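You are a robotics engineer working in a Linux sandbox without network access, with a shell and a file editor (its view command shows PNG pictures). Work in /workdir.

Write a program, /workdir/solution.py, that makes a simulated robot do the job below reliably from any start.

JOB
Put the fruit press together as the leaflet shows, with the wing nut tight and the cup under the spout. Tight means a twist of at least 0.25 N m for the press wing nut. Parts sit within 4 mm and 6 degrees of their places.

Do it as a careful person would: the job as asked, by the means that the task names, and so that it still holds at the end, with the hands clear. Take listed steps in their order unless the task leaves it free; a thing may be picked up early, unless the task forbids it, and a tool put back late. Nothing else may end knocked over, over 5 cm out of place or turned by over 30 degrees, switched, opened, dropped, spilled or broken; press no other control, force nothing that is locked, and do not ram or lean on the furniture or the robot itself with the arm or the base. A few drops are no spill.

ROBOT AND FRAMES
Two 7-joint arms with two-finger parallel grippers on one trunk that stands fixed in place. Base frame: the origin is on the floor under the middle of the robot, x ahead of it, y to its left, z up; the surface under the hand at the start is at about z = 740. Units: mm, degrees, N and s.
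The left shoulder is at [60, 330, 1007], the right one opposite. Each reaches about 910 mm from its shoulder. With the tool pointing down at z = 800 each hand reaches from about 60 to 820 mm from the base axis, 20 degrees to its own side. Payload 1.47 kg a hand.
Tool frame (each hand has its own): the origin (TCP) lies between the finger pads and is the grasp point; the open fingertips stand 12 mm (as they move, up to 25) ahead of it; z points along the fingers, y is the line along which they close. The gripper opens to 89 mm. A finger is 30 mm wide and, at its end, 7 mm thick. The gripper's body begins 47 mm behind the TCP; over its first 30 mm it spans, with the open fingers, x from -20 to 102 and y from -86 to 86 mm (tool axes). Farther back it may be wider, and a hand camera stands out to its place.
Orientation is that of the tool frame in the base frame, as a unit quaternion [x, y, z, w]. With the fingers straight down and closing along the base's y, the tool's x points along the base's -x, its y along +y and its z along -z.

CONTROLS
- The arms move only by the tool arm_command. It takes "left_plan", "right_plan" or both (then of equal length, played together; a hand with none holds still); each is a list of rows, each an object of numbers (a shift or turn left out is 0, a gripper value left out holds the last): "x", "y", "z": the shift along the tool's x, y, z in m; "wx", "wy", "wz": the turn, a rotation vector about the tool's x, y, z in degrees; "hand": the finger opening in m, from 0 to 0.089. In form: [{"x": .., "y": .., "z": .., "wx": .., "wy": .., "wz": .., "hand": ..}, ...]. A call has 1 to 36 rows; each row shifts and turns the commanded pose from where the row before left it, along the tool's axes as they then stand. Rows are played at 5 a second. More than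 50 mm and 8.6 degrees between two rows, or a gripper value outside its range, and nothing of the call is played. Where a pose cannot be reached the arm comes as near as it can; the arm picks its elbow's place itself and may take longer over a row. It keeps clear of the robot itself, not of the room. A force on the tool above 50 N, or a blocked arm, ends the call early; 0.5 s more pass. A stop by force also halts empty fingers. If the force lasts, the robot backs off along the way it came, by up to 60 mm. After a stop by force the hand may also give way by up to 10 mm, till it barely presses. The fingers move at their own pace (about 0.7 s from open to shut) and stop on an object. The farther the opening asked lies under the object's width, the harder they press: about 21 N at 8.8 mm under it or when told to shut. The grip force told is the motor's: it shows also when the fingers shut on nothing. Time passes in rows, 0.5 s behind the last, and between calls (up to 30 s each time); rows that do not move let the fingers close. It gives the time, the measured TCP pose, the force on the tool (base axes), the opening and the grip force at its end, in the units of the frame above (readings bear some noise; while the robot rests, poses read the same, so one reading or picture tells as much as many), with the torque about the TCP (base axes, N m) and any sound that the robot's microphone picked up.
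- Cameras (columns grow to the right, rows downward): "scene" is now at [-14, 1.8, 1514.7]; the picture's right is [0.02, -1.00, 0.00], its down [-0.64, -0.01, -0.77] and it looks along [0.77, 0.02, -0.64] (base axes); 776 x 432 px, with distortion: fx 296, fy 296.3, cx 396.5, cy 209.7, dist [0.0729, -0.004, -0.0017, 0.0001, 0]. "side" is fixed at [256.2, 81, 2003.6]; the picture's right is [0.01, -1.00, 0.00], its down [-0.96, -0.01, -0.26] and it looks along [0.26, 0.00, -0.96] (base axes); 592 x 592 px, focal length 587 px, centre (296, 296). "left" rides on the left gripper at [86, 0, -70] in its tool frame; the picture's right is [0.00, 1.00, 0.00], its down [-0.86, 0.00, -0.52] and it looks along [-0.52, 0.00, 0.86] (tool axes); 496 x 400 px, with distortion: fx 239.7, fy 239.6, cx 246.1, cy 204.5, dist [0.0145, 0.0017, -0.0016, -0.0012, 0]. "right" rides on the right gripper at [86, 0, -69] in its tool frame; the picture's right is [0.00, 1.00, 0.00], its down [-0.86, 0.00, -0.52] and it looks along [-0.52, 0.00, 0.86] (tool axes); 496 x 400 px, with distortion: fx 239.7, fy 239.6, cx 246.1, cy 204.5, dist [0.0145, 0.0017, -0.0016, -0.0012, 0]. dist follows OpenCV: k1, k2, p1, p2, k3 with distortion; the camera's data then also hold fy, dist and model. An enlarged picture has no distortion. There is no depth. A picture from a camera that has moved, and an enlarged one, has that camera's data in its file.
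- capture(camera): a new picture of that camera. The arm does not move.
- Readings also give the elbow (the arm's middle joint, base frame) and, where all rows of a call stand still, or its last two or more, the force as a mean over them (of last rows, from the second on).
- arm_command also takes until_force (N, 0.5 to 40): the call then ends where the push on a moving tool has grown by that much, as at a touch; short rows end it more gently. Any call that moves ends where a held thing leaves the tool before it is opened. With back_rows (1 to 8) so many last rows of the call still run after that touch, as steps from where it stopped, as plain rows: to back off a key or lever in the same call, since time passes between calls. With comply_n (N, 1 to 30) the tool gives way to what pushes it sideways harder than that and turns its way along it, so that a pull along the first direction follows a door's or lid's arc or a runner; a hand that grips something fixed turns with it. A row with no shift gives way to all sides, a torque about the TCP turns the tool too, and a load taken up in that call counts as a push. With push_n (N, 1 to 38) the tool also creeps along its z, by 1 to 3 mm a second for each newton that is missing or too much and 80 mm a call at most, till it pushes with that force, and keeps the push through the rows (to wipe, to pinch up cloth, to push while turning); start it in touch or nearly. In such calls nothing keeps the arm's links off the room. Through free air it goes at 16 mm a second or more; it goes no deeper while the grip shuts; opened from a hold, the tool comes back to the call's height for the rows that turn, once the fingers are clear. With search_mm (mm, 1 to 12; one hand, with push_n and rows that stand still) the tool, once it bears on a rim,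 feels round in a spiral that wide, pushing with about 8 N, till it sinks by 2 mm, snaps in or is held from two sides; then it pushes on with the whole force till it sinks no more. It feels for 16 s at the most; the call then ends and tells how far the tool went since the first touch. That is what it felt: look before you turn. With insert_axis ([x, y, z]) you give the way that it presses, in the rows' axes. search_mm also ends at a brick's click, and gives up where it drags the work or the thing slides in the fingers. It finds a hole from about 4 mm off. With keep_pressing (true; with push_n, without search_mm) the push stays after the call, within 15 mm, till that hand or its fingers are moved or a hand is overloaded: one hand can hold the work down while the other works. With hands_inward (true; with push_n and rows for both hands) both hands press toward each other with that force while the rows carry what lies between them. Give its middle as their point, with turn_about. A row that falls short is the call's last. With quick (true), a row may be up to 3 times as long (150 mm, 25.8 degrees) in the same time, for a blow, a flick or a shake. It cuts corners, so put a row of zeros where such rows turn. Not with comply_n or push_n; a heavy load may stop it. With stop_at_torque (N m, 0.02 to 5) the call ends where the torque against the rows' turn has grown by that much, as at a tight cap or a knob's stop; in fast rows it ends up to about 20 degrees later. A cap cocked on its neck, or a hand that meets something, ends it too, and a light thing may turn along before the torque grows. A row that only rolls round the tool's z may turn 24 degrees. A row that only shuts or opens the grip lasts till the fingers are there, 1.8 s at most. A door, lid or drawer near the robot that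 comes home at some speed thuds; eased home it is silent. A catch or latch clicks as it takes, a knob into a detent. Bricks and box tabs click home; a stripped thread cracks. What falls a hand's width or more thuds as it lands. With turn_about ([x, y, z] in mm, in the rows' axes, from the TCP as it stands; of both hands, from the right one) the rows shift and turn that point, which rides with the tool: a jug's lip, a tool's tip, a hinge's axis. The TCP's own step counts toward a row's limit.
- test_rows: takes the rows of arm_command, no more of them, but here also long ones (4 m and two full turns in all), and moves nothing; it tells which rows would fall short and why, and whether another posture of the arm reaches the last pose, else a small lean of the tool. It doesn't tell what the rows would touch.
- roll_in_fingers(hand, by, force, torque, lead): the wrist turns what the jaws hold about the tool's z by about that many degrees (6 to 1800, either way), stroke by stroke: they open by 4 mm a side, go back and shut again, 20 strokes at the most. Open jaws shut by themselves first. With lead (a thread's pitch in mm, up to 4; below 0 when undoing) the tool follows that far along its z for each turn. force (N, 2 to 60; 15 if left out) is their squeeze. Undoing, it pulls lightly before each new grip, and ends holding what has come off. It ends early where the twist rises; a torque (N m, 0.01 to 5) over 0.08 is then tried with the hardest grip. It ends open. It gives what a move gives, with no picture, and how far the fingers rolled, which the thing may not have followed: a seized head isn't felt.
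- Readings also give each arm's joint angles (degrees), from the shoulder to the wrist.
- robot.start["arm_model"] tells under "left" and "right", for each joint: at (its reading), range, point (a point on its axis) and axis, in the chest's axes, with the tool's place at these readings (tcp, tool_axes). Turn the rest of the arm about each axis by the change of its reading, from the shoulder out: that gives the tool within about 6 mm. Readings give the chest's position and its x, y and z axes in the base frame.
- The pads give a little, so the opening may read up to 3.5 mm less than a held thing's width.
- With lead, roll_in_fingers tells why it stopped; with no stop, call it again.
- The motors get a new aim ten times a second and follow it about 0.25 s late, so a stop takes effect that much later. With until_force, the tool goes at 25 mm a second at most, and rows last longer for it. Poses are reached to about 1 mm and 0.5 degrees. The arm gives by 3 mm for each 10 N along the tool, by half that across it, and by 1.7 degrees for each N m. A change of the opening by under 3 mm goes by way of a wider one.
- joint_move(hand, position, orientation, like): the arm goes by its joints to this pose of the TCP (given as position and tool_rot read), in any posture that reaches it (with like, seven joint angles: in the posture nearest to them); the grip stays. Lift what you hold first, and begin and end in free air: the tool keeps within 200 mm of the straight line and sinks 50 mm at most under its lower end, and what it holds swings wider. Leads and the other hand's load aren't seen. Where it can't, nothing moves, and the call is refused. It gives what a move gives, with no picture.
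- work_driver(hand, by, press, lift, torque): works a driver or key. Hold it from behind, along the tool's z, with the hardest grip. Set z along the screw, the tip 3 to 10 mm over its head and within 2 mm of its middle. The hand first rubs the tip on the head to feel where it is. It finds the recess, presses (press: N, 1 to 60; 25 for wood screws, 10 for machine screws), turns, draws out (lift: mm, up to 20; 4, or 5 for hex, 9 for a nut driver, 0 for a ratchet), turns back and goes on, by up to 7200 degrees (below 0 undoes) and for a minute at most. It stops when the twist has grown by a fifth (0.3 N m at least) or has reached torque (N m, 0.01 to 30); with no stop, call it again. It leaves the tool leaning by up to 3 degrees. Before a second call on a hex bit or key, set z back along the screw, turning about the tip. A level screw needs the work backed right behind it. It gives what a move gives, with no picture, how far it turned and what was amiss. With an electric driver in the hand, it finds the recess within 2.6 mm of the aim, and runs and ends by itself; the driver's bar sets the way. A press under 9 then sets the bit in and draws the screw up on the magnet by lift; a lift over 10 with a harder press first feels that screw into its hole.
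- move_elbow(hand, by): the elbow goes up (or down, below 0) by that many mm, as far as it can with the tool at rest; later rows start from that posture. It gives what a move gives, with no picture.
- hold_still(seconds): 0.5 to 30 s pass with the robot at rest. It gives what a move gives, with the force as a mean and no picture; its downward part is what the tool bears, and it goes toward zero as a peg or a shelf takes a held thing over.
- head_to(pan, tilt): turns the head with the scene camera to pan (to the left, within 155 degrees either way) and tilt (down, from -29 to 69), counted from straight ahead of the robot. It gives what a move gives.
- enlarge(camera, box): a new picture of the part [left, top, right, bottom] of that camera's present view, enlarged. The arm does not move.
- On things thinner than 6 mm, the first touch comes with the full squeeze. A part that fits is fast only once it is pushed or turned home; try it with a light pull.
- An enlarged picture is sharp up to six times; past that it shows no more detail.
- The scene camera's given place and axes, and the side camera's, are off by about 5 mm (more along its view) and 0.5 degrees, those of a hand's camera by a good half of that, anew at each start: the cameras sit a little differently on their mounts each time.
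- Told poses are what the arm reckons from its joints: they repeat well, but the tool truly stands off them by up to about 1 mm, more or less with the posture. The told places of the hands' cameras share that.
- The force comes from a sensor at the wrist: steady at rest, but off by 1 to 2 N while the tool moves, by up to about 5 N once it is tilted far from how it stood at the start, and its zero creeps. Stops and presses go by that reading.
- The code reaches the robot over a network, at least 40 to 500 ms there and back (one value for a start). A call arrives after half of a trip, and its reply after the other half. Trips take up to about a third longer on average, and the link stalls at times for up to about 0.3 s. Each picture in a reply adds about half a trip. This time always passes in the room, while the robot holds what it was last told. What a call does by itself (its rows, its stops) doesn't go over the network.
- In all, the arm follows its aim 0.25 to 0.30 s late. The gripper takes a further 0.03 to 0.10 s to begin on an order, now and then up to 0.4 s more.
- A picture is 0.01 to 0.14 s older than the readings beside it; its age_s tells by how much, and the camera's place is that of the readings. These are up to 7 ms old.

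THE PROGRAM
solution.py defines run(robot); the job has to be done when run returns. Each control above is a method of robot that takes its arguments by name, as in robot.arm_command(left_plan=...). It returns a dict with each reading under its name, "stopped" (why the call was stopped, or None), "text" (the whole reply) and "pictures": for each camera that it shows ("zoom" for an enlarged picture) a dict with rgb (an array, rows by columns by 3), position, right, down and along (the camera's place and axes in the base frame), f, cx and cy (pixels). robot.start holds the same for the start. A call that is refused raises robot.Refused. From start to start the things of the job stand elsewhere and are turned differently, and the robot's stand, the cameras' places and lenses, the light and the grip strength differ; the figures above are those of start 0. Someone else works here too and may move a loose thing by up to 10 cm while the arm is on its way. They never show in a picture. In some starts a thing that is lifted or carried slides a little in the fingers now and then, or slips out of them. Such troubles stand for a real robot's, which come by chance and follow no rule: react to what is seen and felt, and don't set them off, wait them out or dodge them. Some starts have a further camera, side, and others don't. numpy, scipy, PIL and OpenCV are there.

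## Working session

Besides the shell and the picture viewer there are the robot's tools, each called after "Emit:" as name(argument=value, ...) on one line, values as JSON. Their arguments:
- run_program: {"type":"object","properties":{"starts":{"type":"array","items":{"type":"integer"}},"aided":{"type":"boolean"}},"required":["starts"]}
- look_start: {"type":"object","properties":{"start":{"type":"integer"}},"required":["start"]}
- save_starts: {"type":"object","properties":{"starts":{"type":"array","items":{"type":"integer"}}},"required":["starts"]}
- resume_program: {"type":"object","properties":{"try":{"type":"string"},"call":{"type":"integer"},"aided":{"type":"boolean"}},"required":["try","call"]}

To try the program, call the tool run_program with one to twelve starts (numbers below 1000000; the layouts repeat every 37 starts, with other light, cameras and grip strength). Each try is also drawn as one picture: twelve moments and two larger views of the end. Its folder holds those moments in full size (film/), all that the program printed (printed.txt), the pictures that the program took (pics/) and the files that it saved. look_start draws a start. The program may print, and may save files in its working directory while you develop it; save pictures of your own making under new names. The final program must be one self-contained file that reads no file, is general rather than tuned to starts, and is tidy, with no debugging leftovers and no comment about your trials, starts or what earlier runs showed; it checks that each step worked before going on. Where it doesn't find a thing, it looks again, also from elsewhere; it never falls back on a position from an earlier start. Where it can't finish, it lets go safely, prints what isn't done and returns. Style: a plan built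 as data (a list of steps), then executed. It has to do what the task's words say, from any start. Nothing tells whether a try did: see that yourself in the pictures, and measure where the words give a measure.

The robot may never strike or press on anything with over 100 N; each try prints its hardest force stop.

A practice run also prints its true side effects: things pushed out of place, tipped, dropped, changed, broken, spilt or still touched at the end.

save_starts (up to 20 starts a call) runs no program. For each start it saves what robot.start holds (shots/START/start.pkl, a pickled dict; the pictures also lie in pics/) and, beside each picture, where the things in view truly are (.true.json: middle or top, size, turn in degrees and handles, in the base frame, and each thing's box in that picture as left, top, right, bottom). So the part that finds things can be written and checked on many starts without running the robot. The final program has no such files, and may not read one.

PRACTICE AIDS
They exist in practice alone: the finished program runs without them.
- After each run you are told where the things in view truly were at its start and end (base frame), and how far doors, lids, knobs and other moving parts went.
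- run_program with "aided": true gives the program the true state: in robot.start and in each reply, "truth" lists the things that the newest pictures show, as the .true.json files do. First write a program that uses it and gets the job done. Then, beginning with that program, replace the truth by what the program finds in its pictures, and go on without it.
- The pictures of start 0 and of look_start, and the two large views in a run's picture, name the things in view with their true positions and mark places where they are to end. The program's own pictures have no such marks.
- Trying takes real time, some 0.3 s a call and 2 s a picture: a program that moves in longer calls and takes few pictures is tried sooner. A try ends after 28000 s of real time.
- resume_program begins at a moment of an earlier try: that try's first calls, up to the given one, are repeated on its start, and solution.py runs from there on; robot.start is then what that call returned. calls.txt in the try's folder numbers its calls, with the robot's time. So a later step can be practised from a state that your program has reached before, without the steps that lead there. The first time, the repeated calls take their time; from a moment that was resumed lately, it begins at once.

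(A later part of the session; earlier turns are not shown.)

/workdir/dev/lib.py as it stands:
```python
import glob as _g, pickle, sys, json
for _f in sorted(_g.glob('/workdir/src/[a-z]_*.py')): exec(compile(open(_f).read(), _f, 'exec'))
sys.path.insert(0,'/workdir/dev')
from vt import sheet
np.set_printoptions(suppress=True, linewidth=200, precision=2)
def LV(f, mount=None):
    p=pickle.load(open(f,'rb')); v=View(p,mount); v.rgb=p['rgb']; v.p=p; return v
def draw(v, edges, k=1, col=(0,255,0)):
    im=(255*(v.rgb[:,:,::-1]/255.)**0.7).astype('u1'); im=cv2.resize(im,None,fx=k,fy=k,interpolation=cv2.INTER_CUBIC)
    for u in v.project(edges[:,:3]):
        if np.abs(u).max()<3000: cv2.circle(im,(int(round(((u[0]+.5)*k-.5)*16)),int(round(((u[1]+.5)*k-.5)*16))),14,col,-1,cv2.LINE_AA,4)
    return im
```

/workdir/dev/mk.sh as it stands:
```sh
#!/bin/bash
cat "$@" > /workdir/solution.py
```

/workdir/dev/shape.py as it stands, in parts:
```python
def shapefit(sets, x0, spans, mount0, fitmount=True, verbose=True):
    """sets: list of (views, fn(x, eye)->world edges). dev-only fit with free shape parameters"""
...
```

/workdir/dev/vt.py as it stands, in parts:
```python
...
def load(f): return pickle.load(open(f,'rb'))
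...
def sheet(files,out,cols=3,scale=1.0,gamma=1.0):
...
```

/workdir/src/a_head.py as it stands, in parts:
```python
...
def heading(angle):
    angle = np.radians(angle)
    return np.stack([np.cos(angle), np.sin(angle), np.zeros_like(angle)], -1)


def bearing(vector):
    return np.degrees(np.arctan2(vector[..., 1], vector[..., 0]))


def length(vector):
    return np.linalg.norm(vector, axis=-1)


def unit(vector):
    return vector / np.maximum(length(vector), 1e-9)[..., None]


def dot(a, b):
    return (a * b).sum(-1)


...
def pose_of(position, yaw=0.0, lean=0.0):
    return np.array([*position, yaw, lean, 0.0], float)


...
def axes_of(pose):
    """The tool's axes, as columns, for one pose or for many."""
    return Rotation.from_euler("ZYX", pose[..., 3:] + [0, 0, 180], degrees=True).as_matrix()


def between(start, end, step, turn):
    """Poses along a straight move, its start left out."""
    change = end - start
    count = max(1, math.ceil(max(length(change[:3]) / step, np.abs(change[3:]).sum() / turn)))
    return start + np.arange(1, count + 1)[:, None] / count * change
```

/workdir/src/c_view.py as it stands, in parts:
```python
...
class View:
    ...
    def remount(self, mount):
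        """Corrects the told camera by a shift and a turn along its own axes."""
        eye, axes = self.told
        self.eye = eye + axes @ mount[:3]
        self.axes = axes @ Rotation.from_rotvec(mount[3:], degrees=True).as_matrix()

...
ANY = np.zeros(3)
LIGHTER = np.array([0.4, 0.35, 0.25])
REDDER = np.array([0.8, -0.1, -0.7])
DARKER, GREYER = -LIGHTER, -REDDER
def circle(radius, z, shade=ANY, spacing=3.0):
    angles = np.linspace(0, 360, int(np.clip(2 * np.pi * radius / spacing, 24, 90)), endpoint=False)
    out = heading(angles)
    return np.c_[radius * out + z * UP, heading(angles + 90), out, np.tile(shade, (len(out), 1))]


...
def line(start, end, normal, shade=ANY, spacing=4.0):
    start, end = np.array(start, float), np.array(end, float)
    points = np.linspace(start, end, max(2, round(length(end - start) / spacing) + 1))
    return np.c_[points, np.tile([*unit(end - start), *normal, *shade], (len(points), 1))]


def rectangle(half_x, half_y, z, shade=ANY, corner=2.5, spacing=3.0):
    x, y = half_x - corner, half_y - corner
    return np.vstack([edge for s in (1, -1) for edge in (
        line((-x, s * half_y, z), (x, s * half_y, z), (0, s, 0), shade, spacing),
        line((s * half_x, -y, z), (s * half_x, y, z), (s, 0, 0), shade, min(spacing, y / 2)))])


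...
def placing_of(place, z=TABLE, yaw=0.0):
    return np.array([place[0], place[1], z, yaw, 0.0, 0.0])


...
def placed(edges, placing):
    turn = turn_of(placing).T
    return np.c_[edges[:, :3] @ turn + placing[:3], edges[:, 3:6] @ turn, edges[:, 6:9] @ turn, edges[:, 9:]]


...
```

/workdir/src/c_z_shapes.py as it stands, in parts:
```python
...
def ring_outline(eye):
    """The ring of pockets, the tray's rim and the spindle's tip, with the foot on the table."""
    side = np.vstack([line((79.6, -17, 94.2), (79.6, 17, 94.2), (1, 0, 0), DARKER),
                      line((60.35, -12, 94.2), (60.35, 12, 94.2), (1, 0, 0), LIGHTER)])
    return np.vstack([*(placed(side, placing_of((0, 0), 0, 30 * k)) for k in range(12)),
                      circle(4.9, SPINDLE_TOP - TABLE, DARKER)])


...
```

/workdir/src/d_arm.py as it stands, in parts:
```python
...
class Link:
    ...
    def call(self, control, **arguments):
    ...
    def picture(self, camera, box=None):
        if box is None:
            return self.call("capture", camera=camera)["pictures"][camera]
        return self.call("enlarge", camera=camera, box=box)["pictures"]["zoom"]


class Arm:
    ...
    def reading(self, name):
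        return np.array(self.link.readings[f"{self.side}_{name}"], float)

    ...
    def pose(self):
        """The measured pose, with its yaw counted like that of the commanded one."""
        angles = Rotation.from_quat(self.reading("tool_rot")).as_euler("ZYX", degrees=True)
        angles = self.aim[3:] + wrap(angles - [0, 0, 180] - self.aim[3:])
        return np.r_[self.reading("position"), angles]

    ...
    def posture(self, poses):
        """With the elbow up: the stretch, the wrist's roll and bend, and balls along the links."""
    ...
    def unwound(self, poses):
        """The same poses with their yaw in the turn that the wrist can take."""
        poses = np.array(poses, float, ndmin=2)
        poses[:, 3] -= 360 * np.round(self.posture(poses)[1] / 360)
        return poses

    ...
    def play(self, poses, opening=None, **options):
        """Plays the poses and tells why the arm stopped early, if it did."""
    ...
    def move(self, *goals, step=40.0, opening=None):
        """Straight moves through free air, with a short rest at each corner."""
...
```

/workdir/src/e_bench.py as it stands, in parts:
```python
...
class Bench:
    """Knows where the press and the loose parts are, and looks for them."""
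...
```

View /workdir/runs/008_start3/film.png

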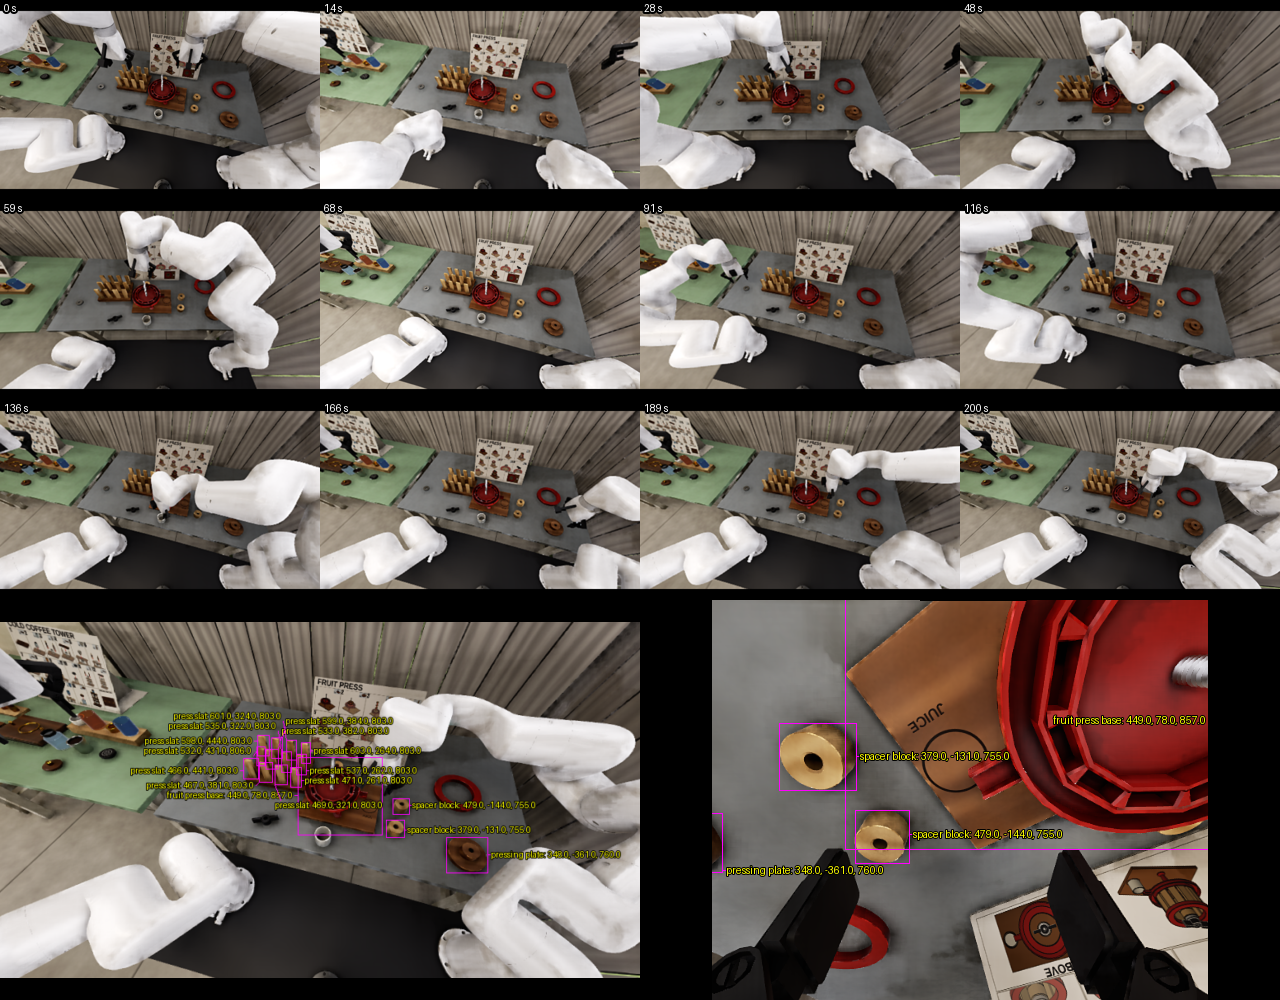

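```bash
cd /workdir && cat > tmp/t.py <<'E'
exec(open('/workdir/dev/lib.py').read())
class R: pass
r=R(); r.start=pickle.load(open('shots/3/start.pkl','rb')); b=Bench(r)
print([ (k,np.round(v)) for k,v in r.start['arm_model']['left'].items() if k=='range'])
for f in sorted(_g.glob('runs/008_start3/p*.pkl')):
    p=pickle.load(open(f,'rb'))
    if p['cam']=='scene': continue
    b.link.readings=p['readings']; a=b.arms[p['cam']=='right']
    po=a.unwound(a.pose); st,ro,be,balls=a.posture(po)
    print(f[-7:-4],p['cam'][0],po[0].round(),'elbow model',balls[0,-1].round(),'real',a.reading('elbow').round(),'roll',ro.round(),a.reading('joint angles')[6],'bend',be.round(),a.reading('joint angles')[5])
E
python3 tmp/t.py; python3 - <<'E'
import sys; sys.path.insert(0,'/workdir/dev')
from vt import *
sheet([load(f'/workdir/runs/008_start3/p{k:03d}.pkl')['rgb'][:,:,::-1] for k in (26,28,30,32,36,43,45,47,50,52,56,58,62,64,66,15)],'/workdir/tmp/s.png',4,0.8,0.75)
E
```

```text
[('range', array([[-175.,  175.],
       [-116.,  118.],
       [-175.,  175.],
       [  -3.,  181.],
       [-175.,  175.],
       [ -95.,  178.],
       [-175.,  175.]]))]
008 l [ 462.  122. 1030. -142.   -0.    0.] elbow model [  83.  318. 1304.] real [  85.  321. 1304.] roll [-115.] -114.5 bend [73.] 72.9
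010 l [ 462.  122. 1031.  -27.    0.    0.] elbow model [  83.  318. 1303.] real [  84.  319. 1304.] roll [0.] 0.4 bend [73.] 72.9
012 l [ 462.  122. 1031.   88.   -0.    0.] elbow model [  83.  318. 1303.] real [  83.  317. 1304.] roll [115.] 114.8 bend [73.] 73.1
015 r [ 449.  115. 1029.  -66.   -0.   -0.] elbow model [ 169. -205. 1254.] real [ 102. -122. 1216.] roll [-115.] 94.1 bend [81.] 90.2
017 r [ 450.  116. 1029.   49.    0.   -0.] elbow model [ 169. -205. 1254.] real [ 120. -152. 1238.] roll [-0.] -14.0 bend [81.] 84.6
019 r [ 449.  116. 1029.  164.    0.   -0.] elbow model [ 168. -206. 1255.] real [ 138. -176. 1250.] roll [115.] -123.1 bend [80.] 81.7
026 l [435. 618. 850. -72.  -0.  -0.] elbow model [ 140.  392. 1287.] real [  12.  620. 1052.] roll [-110.] -61.8 bend [45.] 95.0
028 l [435. 618. 850.  38.   0.   0.] elbow model [ 141.  392. 1287.] real [  11.  612. 1088.] roll [0.] 47.0 bend [45.] 88.2
030 l [435. 618. 850. 147.  -0.  -0.] elbow model [ 140.  391. 1287.] real [  13.  592. 1140.] roll [110.] 153.7 bend [44.] 77.5
032 l [ 485.  356. 1030. -127.   -0.    0.] elbow model [  59.  330. 1305.] real [ 188.  584. 1093.] roll [-130.] -78.2 bend [72.] 116.4
034 l [ 485.  356. 1029. -136.   -0.    0.] elbow model [  59.  330. 1305.] real [ 190.  584. 1090.] roll [-140.] -87.6 bend [73.] 117.2
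036 l [ 485.  356. 1030.  133.   -0.    0.] elbow model [  60.  330. 1305.] real [  75.  471. 1269.] roll [130.] 154.0 bend [73.] 80.3
043 r [278. 105. 889. -47.  -0.   0.] elbow model [ 102. -246. 1289.] real [  82. -235. 1288.] roll [-110.] 105.7 bend [51.] 51.6
045 r [278. 105. 889.  64.  -0.   0.] elbow model [ 102. -246. 1289.] real [  82. -236. 1289.] roll [0.] -4.7 bend [51.] 51.3
047 r [278. 105. 889. 173.  -0.   0.] elbow model [ 103. -246. 1289.] real [  82. -235. 1288.] roll [110.] -114.8 bend [52.] 51.7
050 r [ 347. -361.  901. -116.    0.    0.] elbow model [ -51. -318. 1283.] real [ -54. -435. 1261.] roll [-110.] 131.0 bend [55.] 59.4
052 r [ 347. -361.  901.   -6.   -0.    0.] elbow model [ -52. -318. 1283.] real [ -41. -528. 1205.] roll [0.] 36.5 bend [54.] 70.9
054 r [ 347. -360.  901.  104.    0.   -0.] elbow model [ -52. -319. 1283.] real [   0. -603. 1110.] roll [109.] -59.9 bend [54.] 89.4
056 r [ 598. -348.  930. -112.   -0.   -0.] elbow model [ 187. -334. 1276.] real [ 189. -426. 1258.] roll [-110.] 127.2 bend [61.] 65.4
058 r [ 598. -348.  930.   -2.   -0.    0.] elbow model [ 185. -334. 1277.] real [ 198. -490. 1217.] roll [0.] 28.6 bend [61.] 73.8
060 r [ 597. -348.  930.  108.   -0.   -0.] elbow model [ 185. -334. 1277.] real [ 213. -533. 1162.] roll [110.] -73.7 bend [61.] 85.6
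062 r [448. -29. 900. -72.   0.  -0.] elbow model [ 135. -272. 1289.] real [ 192. -339. 1274.] roll [-110.] 126.7 bend [53.] 57.1
064 r [449. -30. 900.  38.   0.   0.] elbow model [ 135. -272. 1289.] real [ 252. -399. 1224.] roll [0.] 31.7 bend [53.] 68.2
066 r [448. -29. 900. 148.   0.   0.] elbow model [ 134. -272. 1289.] real [ 299. -428. 1155.] roll [110.] -69.3 bend [53.] 82.4
```

View /workdir/tmp/s.png

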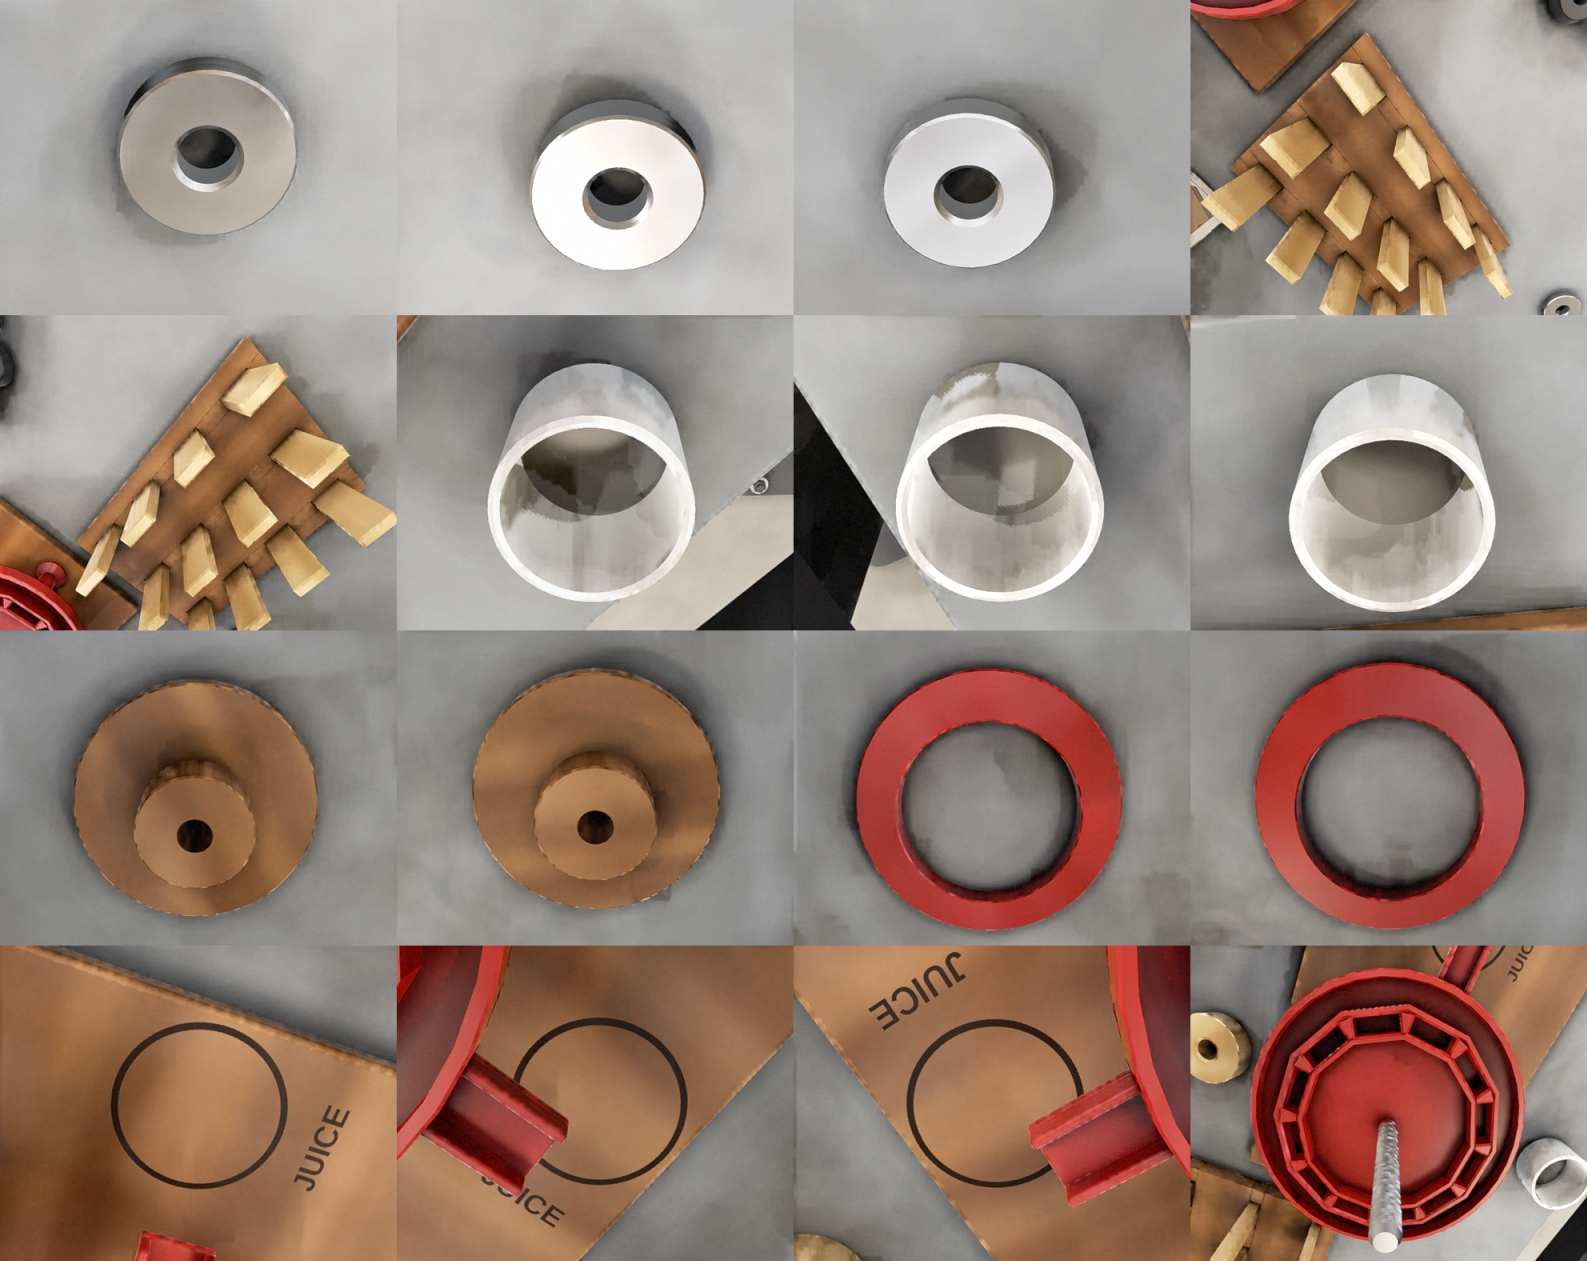

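```bash
cd /workdir
cat > tmp/t.py <<'E'
exec(open('/workdir/dev/lib.py').read()); exec(open('/workdir/dev/shape.py').read())
V=lambda *ks:[LV(f'runs/008_start3/p{k:03d}.pkl') for k in ks]
def circ(c,r,z,sh=ANY): return placed(circle(r,0,sh),placing_of(c,z))
def face(e,eye): return dot(e[:,6:9],unit(eye-e[:,:3]))>0.12
def far(e,eye): return dot(e[:,6:9],unit(eye-e[:,:3]))<0.04
def M(fn,m): fn.mask=m; return fn
names='sx sy syaw  hx hy hR hr hz  px py pR pz phR phz pr  cx cy cR cr cz  jx jy jr jz rimr rimz'.split()
x0=np.array([448.9,116.2,269.2, 597,-346,83,56,757, 348,-361,57,755,25.7,780,7.2, 279,106,27,24,790, 447,-28,30,758, 99.6,829],float)
sets=[(V(15,17,19),lambda x,e:placed(ring_outline(e),placing_of(x[:2],740,x[2]))),
 (V(15,17,19),M(lambda x,e:circ(x[0:2],x[24],x[25],GREYER),far)),
 (V(56,58,60),M(lambda x,e:circ(x[3:5],x[5],x[7],GREYER),far)),
 (V(56,58,60),M(lambda x,e:circ(x[3:5],x[6],x[7],REDDER),face)),
 (V(56,58,60),M(lambda x,e:circ(x[3:5],x[6],740,REDDER),lambda e,eye:dot(e[:,6:9],unit(eye-e[:,:3]))<-0.2)),
 (V(50,52,54),lambda x,e:np.vstack([circ(x[8:10],x[12],x[13]),circ(x[8:10],x[14],x[13],LIGHTER)])),
 (V(50,52,54),M(lambda x,e:circ(x[8:10],x[10],x[11],GREYER),far)),
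 (V(43,45,47),lambda x,e:np.vstack([circ(x[15:17],x[17],x[19],DARKER),circ(x[15:17],x[18],x[19],LIGHTER)])),
 (V(43,45,47),M(lambda x,e:circ(x[15:17],x[17],740,DARKER),face)),
 (V(62,64,66),lambda x,e:np.vstack([circ(x[20:22],x[22]+1.0,x[23],LIGHTER),circ(x[20:22],x[22]-1.0,x[23],DARKER)])),
]
x,m=shapefit(sets,x0,(5,3,2,1.5,1,0.7),np.array([2.09,1.55,5.72,0,0.02,-0.05]))
print(dict(zip(names,x.round(1).tolist()))); d=x[20:22]-x[:2]; print('ring',length(d),bearing(d))
ims=[]
for ks in ([2,3,4],[5,6],[7,8],[9]):
    v=sets[ks[0]][0][1]; v.remount(m); es=[]
    for k in ks:
        fn=sets[k][1]; e=fn(x,v.eye); es.append(e[fn.mask(e,v.eye)] if 'mask' in fn.__dict__ else e)
    ims.append(draw(v,np.vstack(es)[::2]))
names='sx sy syaw wx wy wR wr wz  rx ry ryaw rhx rhy rz'.split()
x0=np.array([449.7,115.2,269.3, 436,615,23.5,8,749, 534,364.5,91,120,88,762],float)
sets=[(V(8,10,12),lambda x,e:placed(ring_outline(e),placing_of(x[:2],740,x[2]))),
 (V(26,28,30),M(lambda x,e:circ(x[3:5],x[5],x[7]),far)),
 (V(26,28,30),M(lambda x,e:circ(x[3:5],x[6],x[7]),face)),
 (V(26,28,30),M(lambda x,e:circ(x[3:5],x[5],740),face)),
 (V(32,36),M(lambda x,e:placed(rectangle(x[11],x[12],0,GREYER,spacing=1e9 if 0 else 6)[:0] if 0 else np.vstack([line((-.9*x[11],s*x[12],0),(.9*x[11],s*x[12],0),(0,s,0),GREYER,x[11]/20) for s in(1,-1)]+[line((s*x[11],-.9*x[12],0),(s*x[11],.9*x[12],0),(s,0,0),GREYER,x[12]/20) for s in(1,-1)]),placing_of(x[8:10],x[13],x[10])),far)),
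]
x,m=shapefit(sets,x0,(5,3,2,1.5,1,0.7),np.array([-1.8,0,3.1,0,0.06,0.1]))
print(dict(zip(names,x.round(1).tolist())))
for ks in ([1,2,3],[4]):
    v=sets[ks[0]][0][0]; v.remount(m); es=[]
    for k in ks:
        fn=sets[k][1]; e=fn(x,v.eye); es.append(e[fn.mask(e,v.eye)])
    ims.append(draw(v,np.vstack(es)[::2]))
sheet(ims,'tmp/s.png',3)
E
python3 tmp/t.py
cat > dev/e.py <<'E'
def run(robot):
    b = Bench(robot); L, R = b.arms; b.room.things.pop("unseen")
    def show(a, what, t0):
        r = b.link.readings; st, ro, be, balls = a.posture(a.aim[None])
        print(what, "t%.1f real%.1f" % (r["time_s"], _tm.time() - t0), (a.pose - a.aim).round(1), np.round(r[a.side + "_joint angles"]).astype(int), "elbow off", (a.reading("elbow") - balls[0, -1]).round())
    def jm(a, pose):
        t0 = _tm.time(); pose = a.unwound(pose)[0]
        st, ro, be, balls = a.posture(pose[None]); s = 1 if a.side == "left" else -1
        wrist = balls[0, 2:4].mean(0); az = bearing(wrist - a.shoulder); el = balls[0, -1] - a.shoulder
        like = [-s * az, np.degrees(np.arctan2(el @ heading(az), el[2])) - 10, 0, 203 - np.degrees(np.arccos((a.UPPER**2 + a.FORE**2 - st[0]**2) / (2 * a.UPPER * a.FORE))), 0, be[0], s * ro[0]]
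        try: r = b.link.call("joint_move", hand=a.side, position=pose[:3].tolist(), orientation=Rotation.from_matrix(axes_of(pose)).as_quat().tolist(), like=[float(v) for v in like])
        except Trouble as e: print(e); return
        a.aim = pose; show(a, "jm like %s" % np.round(like).astype(int), t0)
        return r
    r = jm(L, pose_of([187, 602, 1200], 65, -15)); print([l for l in r["text"].split("\n") if not l.startswith(("left", "right", "chest"))])
    jm(R, pose_of([272, -542, 1200], -45, -15))
    jm(R, pose_of([449, 116, 1030], -66, 0))
    jm(R, pose_of([449, 116, 1030], 160, 0))
    jm(R, pose_of([449, 100, 1005], 160, 0))
    jm(R, pose_of([348, -361, 860], 120, 40))
    t0 = _tm.time(); R.move(pose_of([348, -361, 1050], 120, 40), R.unwound(pose_of([449, 116, 1050], 180, 40))[0]); show(R, "rows", t0)
    t0 = _tm.time(); b.link.call("move_elbow", hand="right", by=150); show(R, "elbow", t0)
    t0 = _tm.time(); R.move(pose_of([272, -542, 1200], -45, -15)); show(R, "rows", t0)
    t0 = _tm.time(); b.link.call("move_elbow", hand="right", by=250); show(R, "elbow", t0)
    jm(L, pose_of([534, 364, 1000], 90, 0))
    for k in range(2):
        for p in (pose_of([449, 180, 1060], -90, 0), pose_of([534, 364, 1000], 90, 0)):
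            t0 = _tm.time(); L.play([*between(L.aim, p, 110, 22), p], quick=True); show(L, "quick", t0)
    t0 = _tm.time(); b.link.call("hold_still", seconds=10); show(L, "hold", t0)
E
dev/mk.sh src/[a-z]_*.py dev/log.py dev/e.py
```

```text
Traceback (most recent call last):
  File "/workdir/tmp/t.py", line 20, in <module>
    x,m=shapefit(sets,x0,(5,3,2,1.5,1,0.7),np.array([2.09,1.55,5.72,0,0.02,-0.05]))
        ~~~~~~~~^^^^^^^^^^^^^^^^^^^^^^^^^^^^^^^^^^^^^^^^^^^^^^^^^^^^^^^^^^^^^^^^^^^
  File "<string>", line 19, in shapefit
  File "<string>", line 14, in res
IndexError: boolean index did not match indexed array along axis 0; size of axis is 105 but size of corresponding boolean axis is 106
```

Emit:
run_program(starts=[3], aided=true)

```text
start 3: the program ran to its end; ended at 68 s after 17 calls; force stops 0; side effects: none; picture: runs/009_start3/film.png
truly, at the start (base frame, mm): fruit press base middle [449.0, 78.0, 857.0], turned -91.0 degrees; press slat middle [466.0, 453.0, 803.0], turned -89.0 degrees; press slat middle [467.0, 393.0, 803.0], turned -89.0 degrees; press slat middle [468.0, 333.0, 803.0], turned -89.0 degrees; press slat middle [470.0, 273.0, 803.0], turned -89.0 degrees; press slat middle [532.0, 455.0, 803.0], turned -89.0 degrees; press slat middle [533.0, 395.0, 803.0], turned -89.0 degrees; press slat middle [534.0, 335.0, 803.0], turned -89.0 degrees; press slat middle [536.0, 275.0, 803.0], turned -89.0 degrees; press slat middle [598.0, 456.0, 803.0], turned -89.0 degrees; press slat middle [599.0, 396.0, 803.0], turned -89.0 degrees; press slat middle [600.0, 336.0, 803.0], turned -89.0 degrees; press slat middle [602.0, 276.0, 803.0], turned -89.0 degrees; pressing plate middle [348.0, -361.0, 760.0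], turned -86.0 degrees; spacer block middle [479.0, -144.0, 755.0], turned 70.0 degrees; spacer block middle [379.0, -131.0, 755.0], turned -54.0 degrees
truly, at the end (base frame, mm): fruit press base middle [449.0, 78.0, 857.0], turned -91.0 degrees; press slat middle [466.0, 453.0, 803.0], turned -89.0 degrees; press slat middle [467.0, 393.0, 803.0], turned -89.0 degrees; press slat middle [468.0, 333.0, 803.0], turned -89.0 degrees; press slat middle [470.0, 273.0, 803.0], turned -89.0 degrees; press slat middle [532.0, 455.0, 803.0], turned -89.0 degrees; press slat middle [533.0, 395.0, 803.0], turned -89.0 degrees; press slat middle [534.0, 335.0, 803.0], turned -89.0 degrees; press slat middle [536.0, 275.0, 803.0], turned -89.0 degrees; press slat middle [598.0, 456.0, 803.0], turned -89.0 degrees; press slat middle [599.0, 396.0, 803.0], turned -89.0 degrees; press slat middle [600.0, 336.0, 803.0], turned -89.0 degrees; press slat middle [602.0, 276.0, 803.0], turned -89.0 degrees; pressing plate middle [348.0, -361.0, 760.0], turned -86.0 degrees; spacer block middle [479.0, -144.0, 755.0], turned 70.0 degrees; spacer block middle [379.0, -131.0, 755.0], turned -54.0 degrees
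jm like [-65 -41   0 117   0  89   0] t3.9 real2.5 [-0.6  0.4 -0.4  0.2 -0.2 -0.2] [-64 -41   0 118   0  88   0] elbow off [-2.  1. -0.]
['time_s: 3.9', 'head pan, tilt: [11.6, 56.8]']
jm like [-45 -41   0 117   0  89   0] t7.9 real2.4 [-0.5 -0.1 -0.8 -0.1 -0.3  0.1] [-43 -41  -1 118  -1  88   1] elbow off [-5. -4. -1.]
jm like [ 49  24   0  76   0  81 115] t11.4 real3.0 [-0.1  0.4  0.5 -0.  -0.1  0.1] [ 48  24   2  76  -1  81 115] elbow off [ 1. -2.  1.]
jm like [  49   24    0   76    0   81 -111] t17.0 real3.3 [-0.2 -0.4  0.2  0.2 -0.1  0. ] [  46   24    4   76   -2   81 -110] elbow off [ 3. -4.  0.]
jm like [  48   21    0   84    0   76 -112] t18.6 real1.8 [-0.3 -0.3  0.1  0.1 -0.1  0. ] [  45   21    4   84   -1   76 -112] elbow off [ 3. -3. -0.]
jm like [ 17 -31   0 172   0  47 -59] t21.7 real2.2 [-0.3 -0.3  0.2 -0.2 -0.1 -0.2] [-15 -38  35 174 -34  33 -76] elbow off [-31.  99. -20.]
rows t26.7 real3.2 [ 0.1  0.1 -0.2  0.  -0.   0.1] [  5  13  60 105 -55  61 -92] elbow off [ 43. -21.  -5.]
elbow t28.6 real1.9 [-0.4  0.5  0.7  0.  -0.   0.1] [ 31   8  30 105 -48  56 -96] elbow off [15. -8. -1.]
rows t38.1 real6.4 [ 0.4 -0.2 -0.2 -0.  -0.   0. ] [-21 -42 -12 117 -12  90  12] elbow off [-44. -59.  -5.]
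elbow t39.7 real1.0 [ 0.4 -0.2 -0.4 -0.  -0.   0. ] [-39 -41  -3 117  -3  89   3] elbow off [-13. -13.  -0.]
jm like [ -4   0   0 112   0  69  86] t43.4 real2.4 [-0.1  0.   0.7 -0.3  0.2 -0. ] [ -9   0   5 112   0  69  86] elbow off [-0.  0.  0.]
quick t46.4 real2.9 [-0.9  0.6  0.6 -0.2  0.  -0. ] [ 17 -12   4 115   1  78 -70] elbow off [-2. -3. -0.]
quick t50.3 real2.5 [-0.5  0.   0.4 -0.2  0.2  0.1] [ -4   0   0 111   0  69  86] elbow off [ 0.  0. -0.]
quick t53.3 real3.0 [ 0.1  0.1  0.8  0.2  0.1 -0.1] [ 16 -12   5 114   1  78 -70] elbow off [-1. -5. -1.]
quick t56.3 real2.4 [ 0.   0.4  0.   0.2  0.1 -0.2] [ -5   0   1 112   0  68  86] elbow off [-1.  0. -0.]
hold t67.3 real6.7 [-0.1  0.   0.1 -0.   0.1 -0.2] [ -5   0   1 112   0  68  86] elbow off [-1.  0. -0.]
```

View /workdir/tmp/s.png

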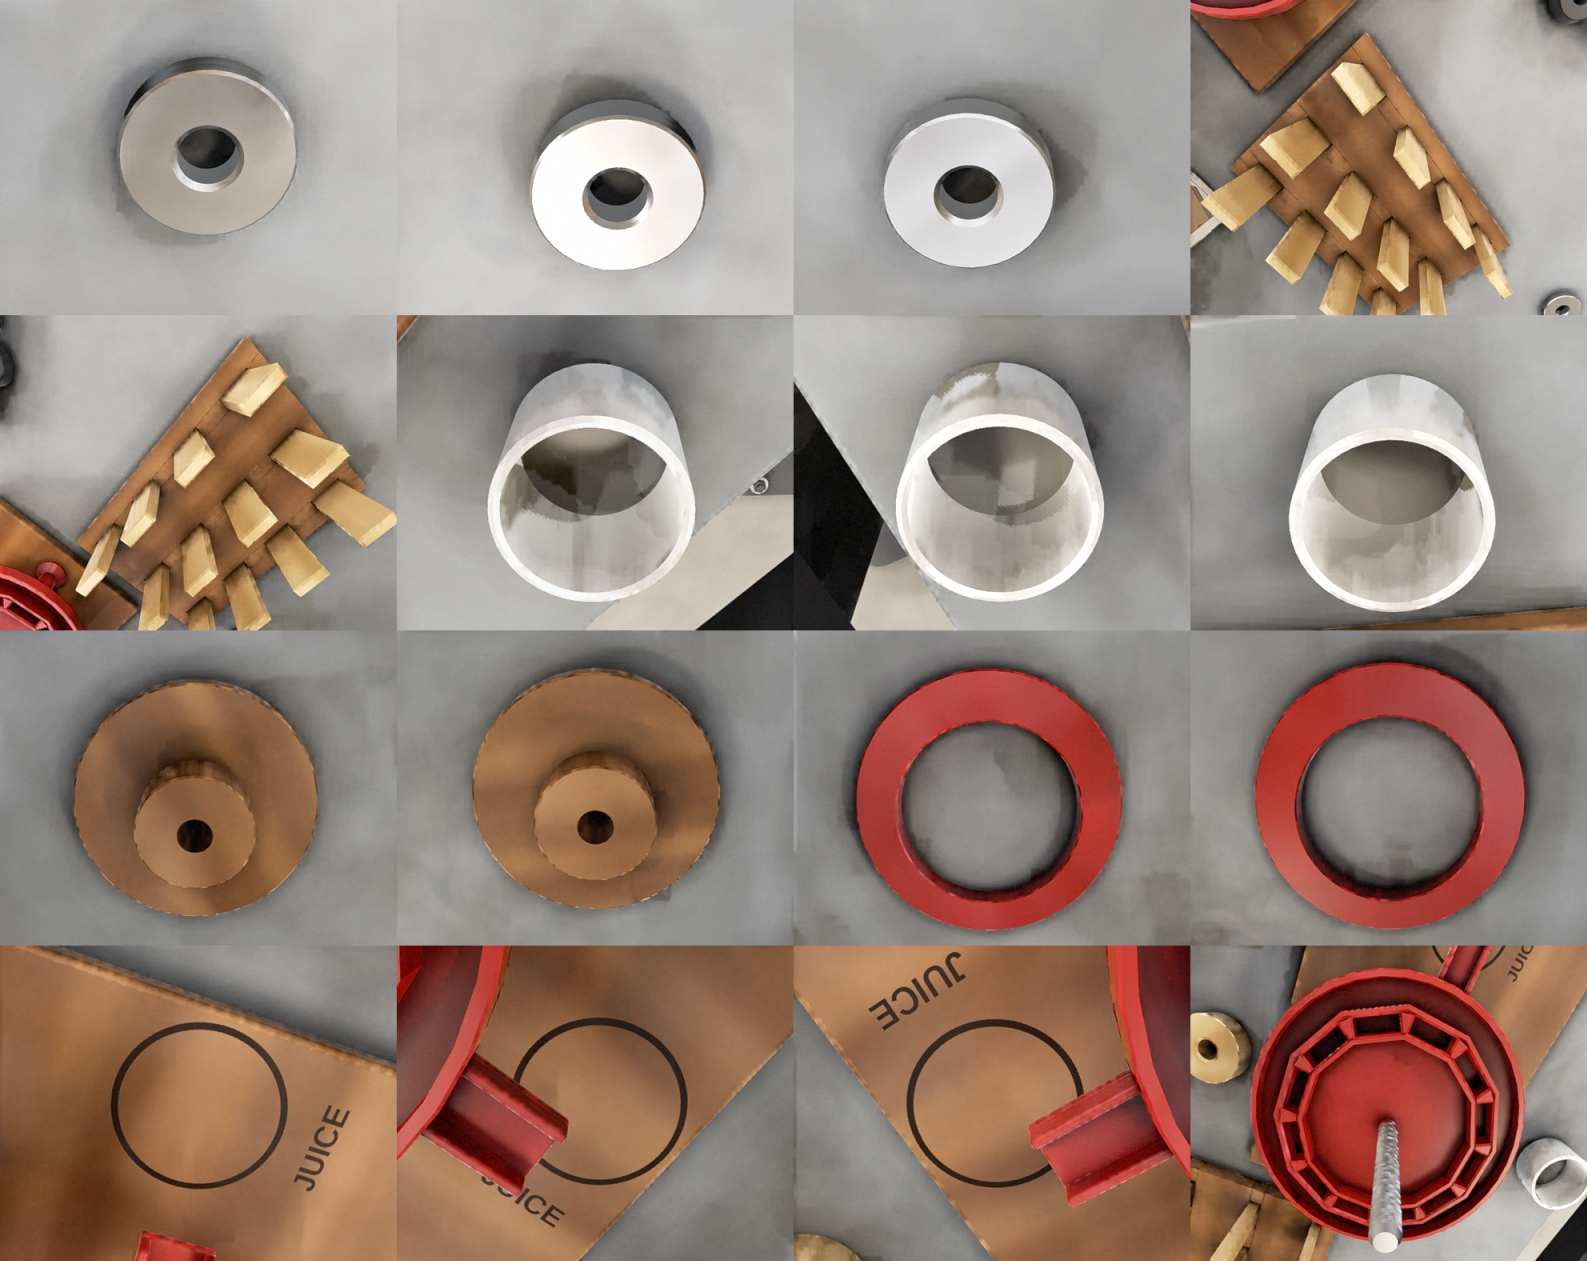

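```bash
cd /workdir && sed -i 's/^def circ(c,r,z,sh=ANY): return placed(circle(r,0,sh),placing_of(c,z))/def circ(c,r,z,sh=ANY): return placed(circle(r,0,sh,spacing=0.01),placing_of(c,z))/' tmp/t.py && python3 tmp/t.py 2>&1 | grep -v Warn | tail -8
```

```text
  return _methods._mean(a, axis=axis, dtype=dtype,
  ret = ret.dtype.type(ret / rcount)
x [ 448.91  116.2   268.6   598.89 -347.67   83.18   57.96  754.42  348.06 -360.09   56.86  755.14   25.25  780.45    7.52  279.54  106.37   26.94   23.79  792.46  447.52  -28.69   29.55  756.46
  100.17  828.34] mount [ 3.19  1.5   5.73 -0.02 -0.34  0.47] med [0.06 0.06 0.09 0.2  0.24 0.31 0.14 0.18 0.14  nan  nan  nan 0.15 0.12 0.05 0.17 0.11 0.16 0.22 0.16 0.13 0.04 0.02 0.03 0.75 0.79 0.75 0.14 0.16 0.15]
{'sx': 448.9, 'sy': 116.2, 'syaw': 268.6, 'hx': 598.9, 'hy': -347.7, 'hR': 83.2, 'hr': 58.0, 'hz': 754.4, 'px': 348.1, 'py': -360.1, 'pR': 56.9, 'pz': 755.1, 'phR': 25.2, 'phz': 780.5, 'pr': 7.5, 'cx': 279.5, 'cy': 106.4, 'cR': 26.9, 'cr': 23.8, 'cz': 792.5, 'jx': 447.5, 'jy': -28.7, 'jr': 29.5, 'jz': 756.5, 'rimr': 100.2, 'rimz': 828.3}
ring 144.89642522325192 -90.54684991942607
x [449.72 115.22 269.43 435.13 610.38  22.28   8.92 752.37 534.88 364.12  91.01 120.72  88.49 759.03] mount [-2.    0.14  3.12  0.02  0.13 -0.01] med [0.07 0.12 0.13 0.08 0.11 0.12 0.04 0.11 0.1  0.13 0.09 0.1  0.19 0.21]
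{'sx': 449.7, 'sy': 115.2, 'syaw': 269.4, 'wx': 435.1, 'wy': 610.4, 'wR': 22.3, 'wr': 8.9, 'wz': 752.4, 'rx': 534.9, 'ry': 364.1, 'ryaw': 91.0, 'rhx': 120.7, 'rhy': 88.5, 'rz': 759.0}
```

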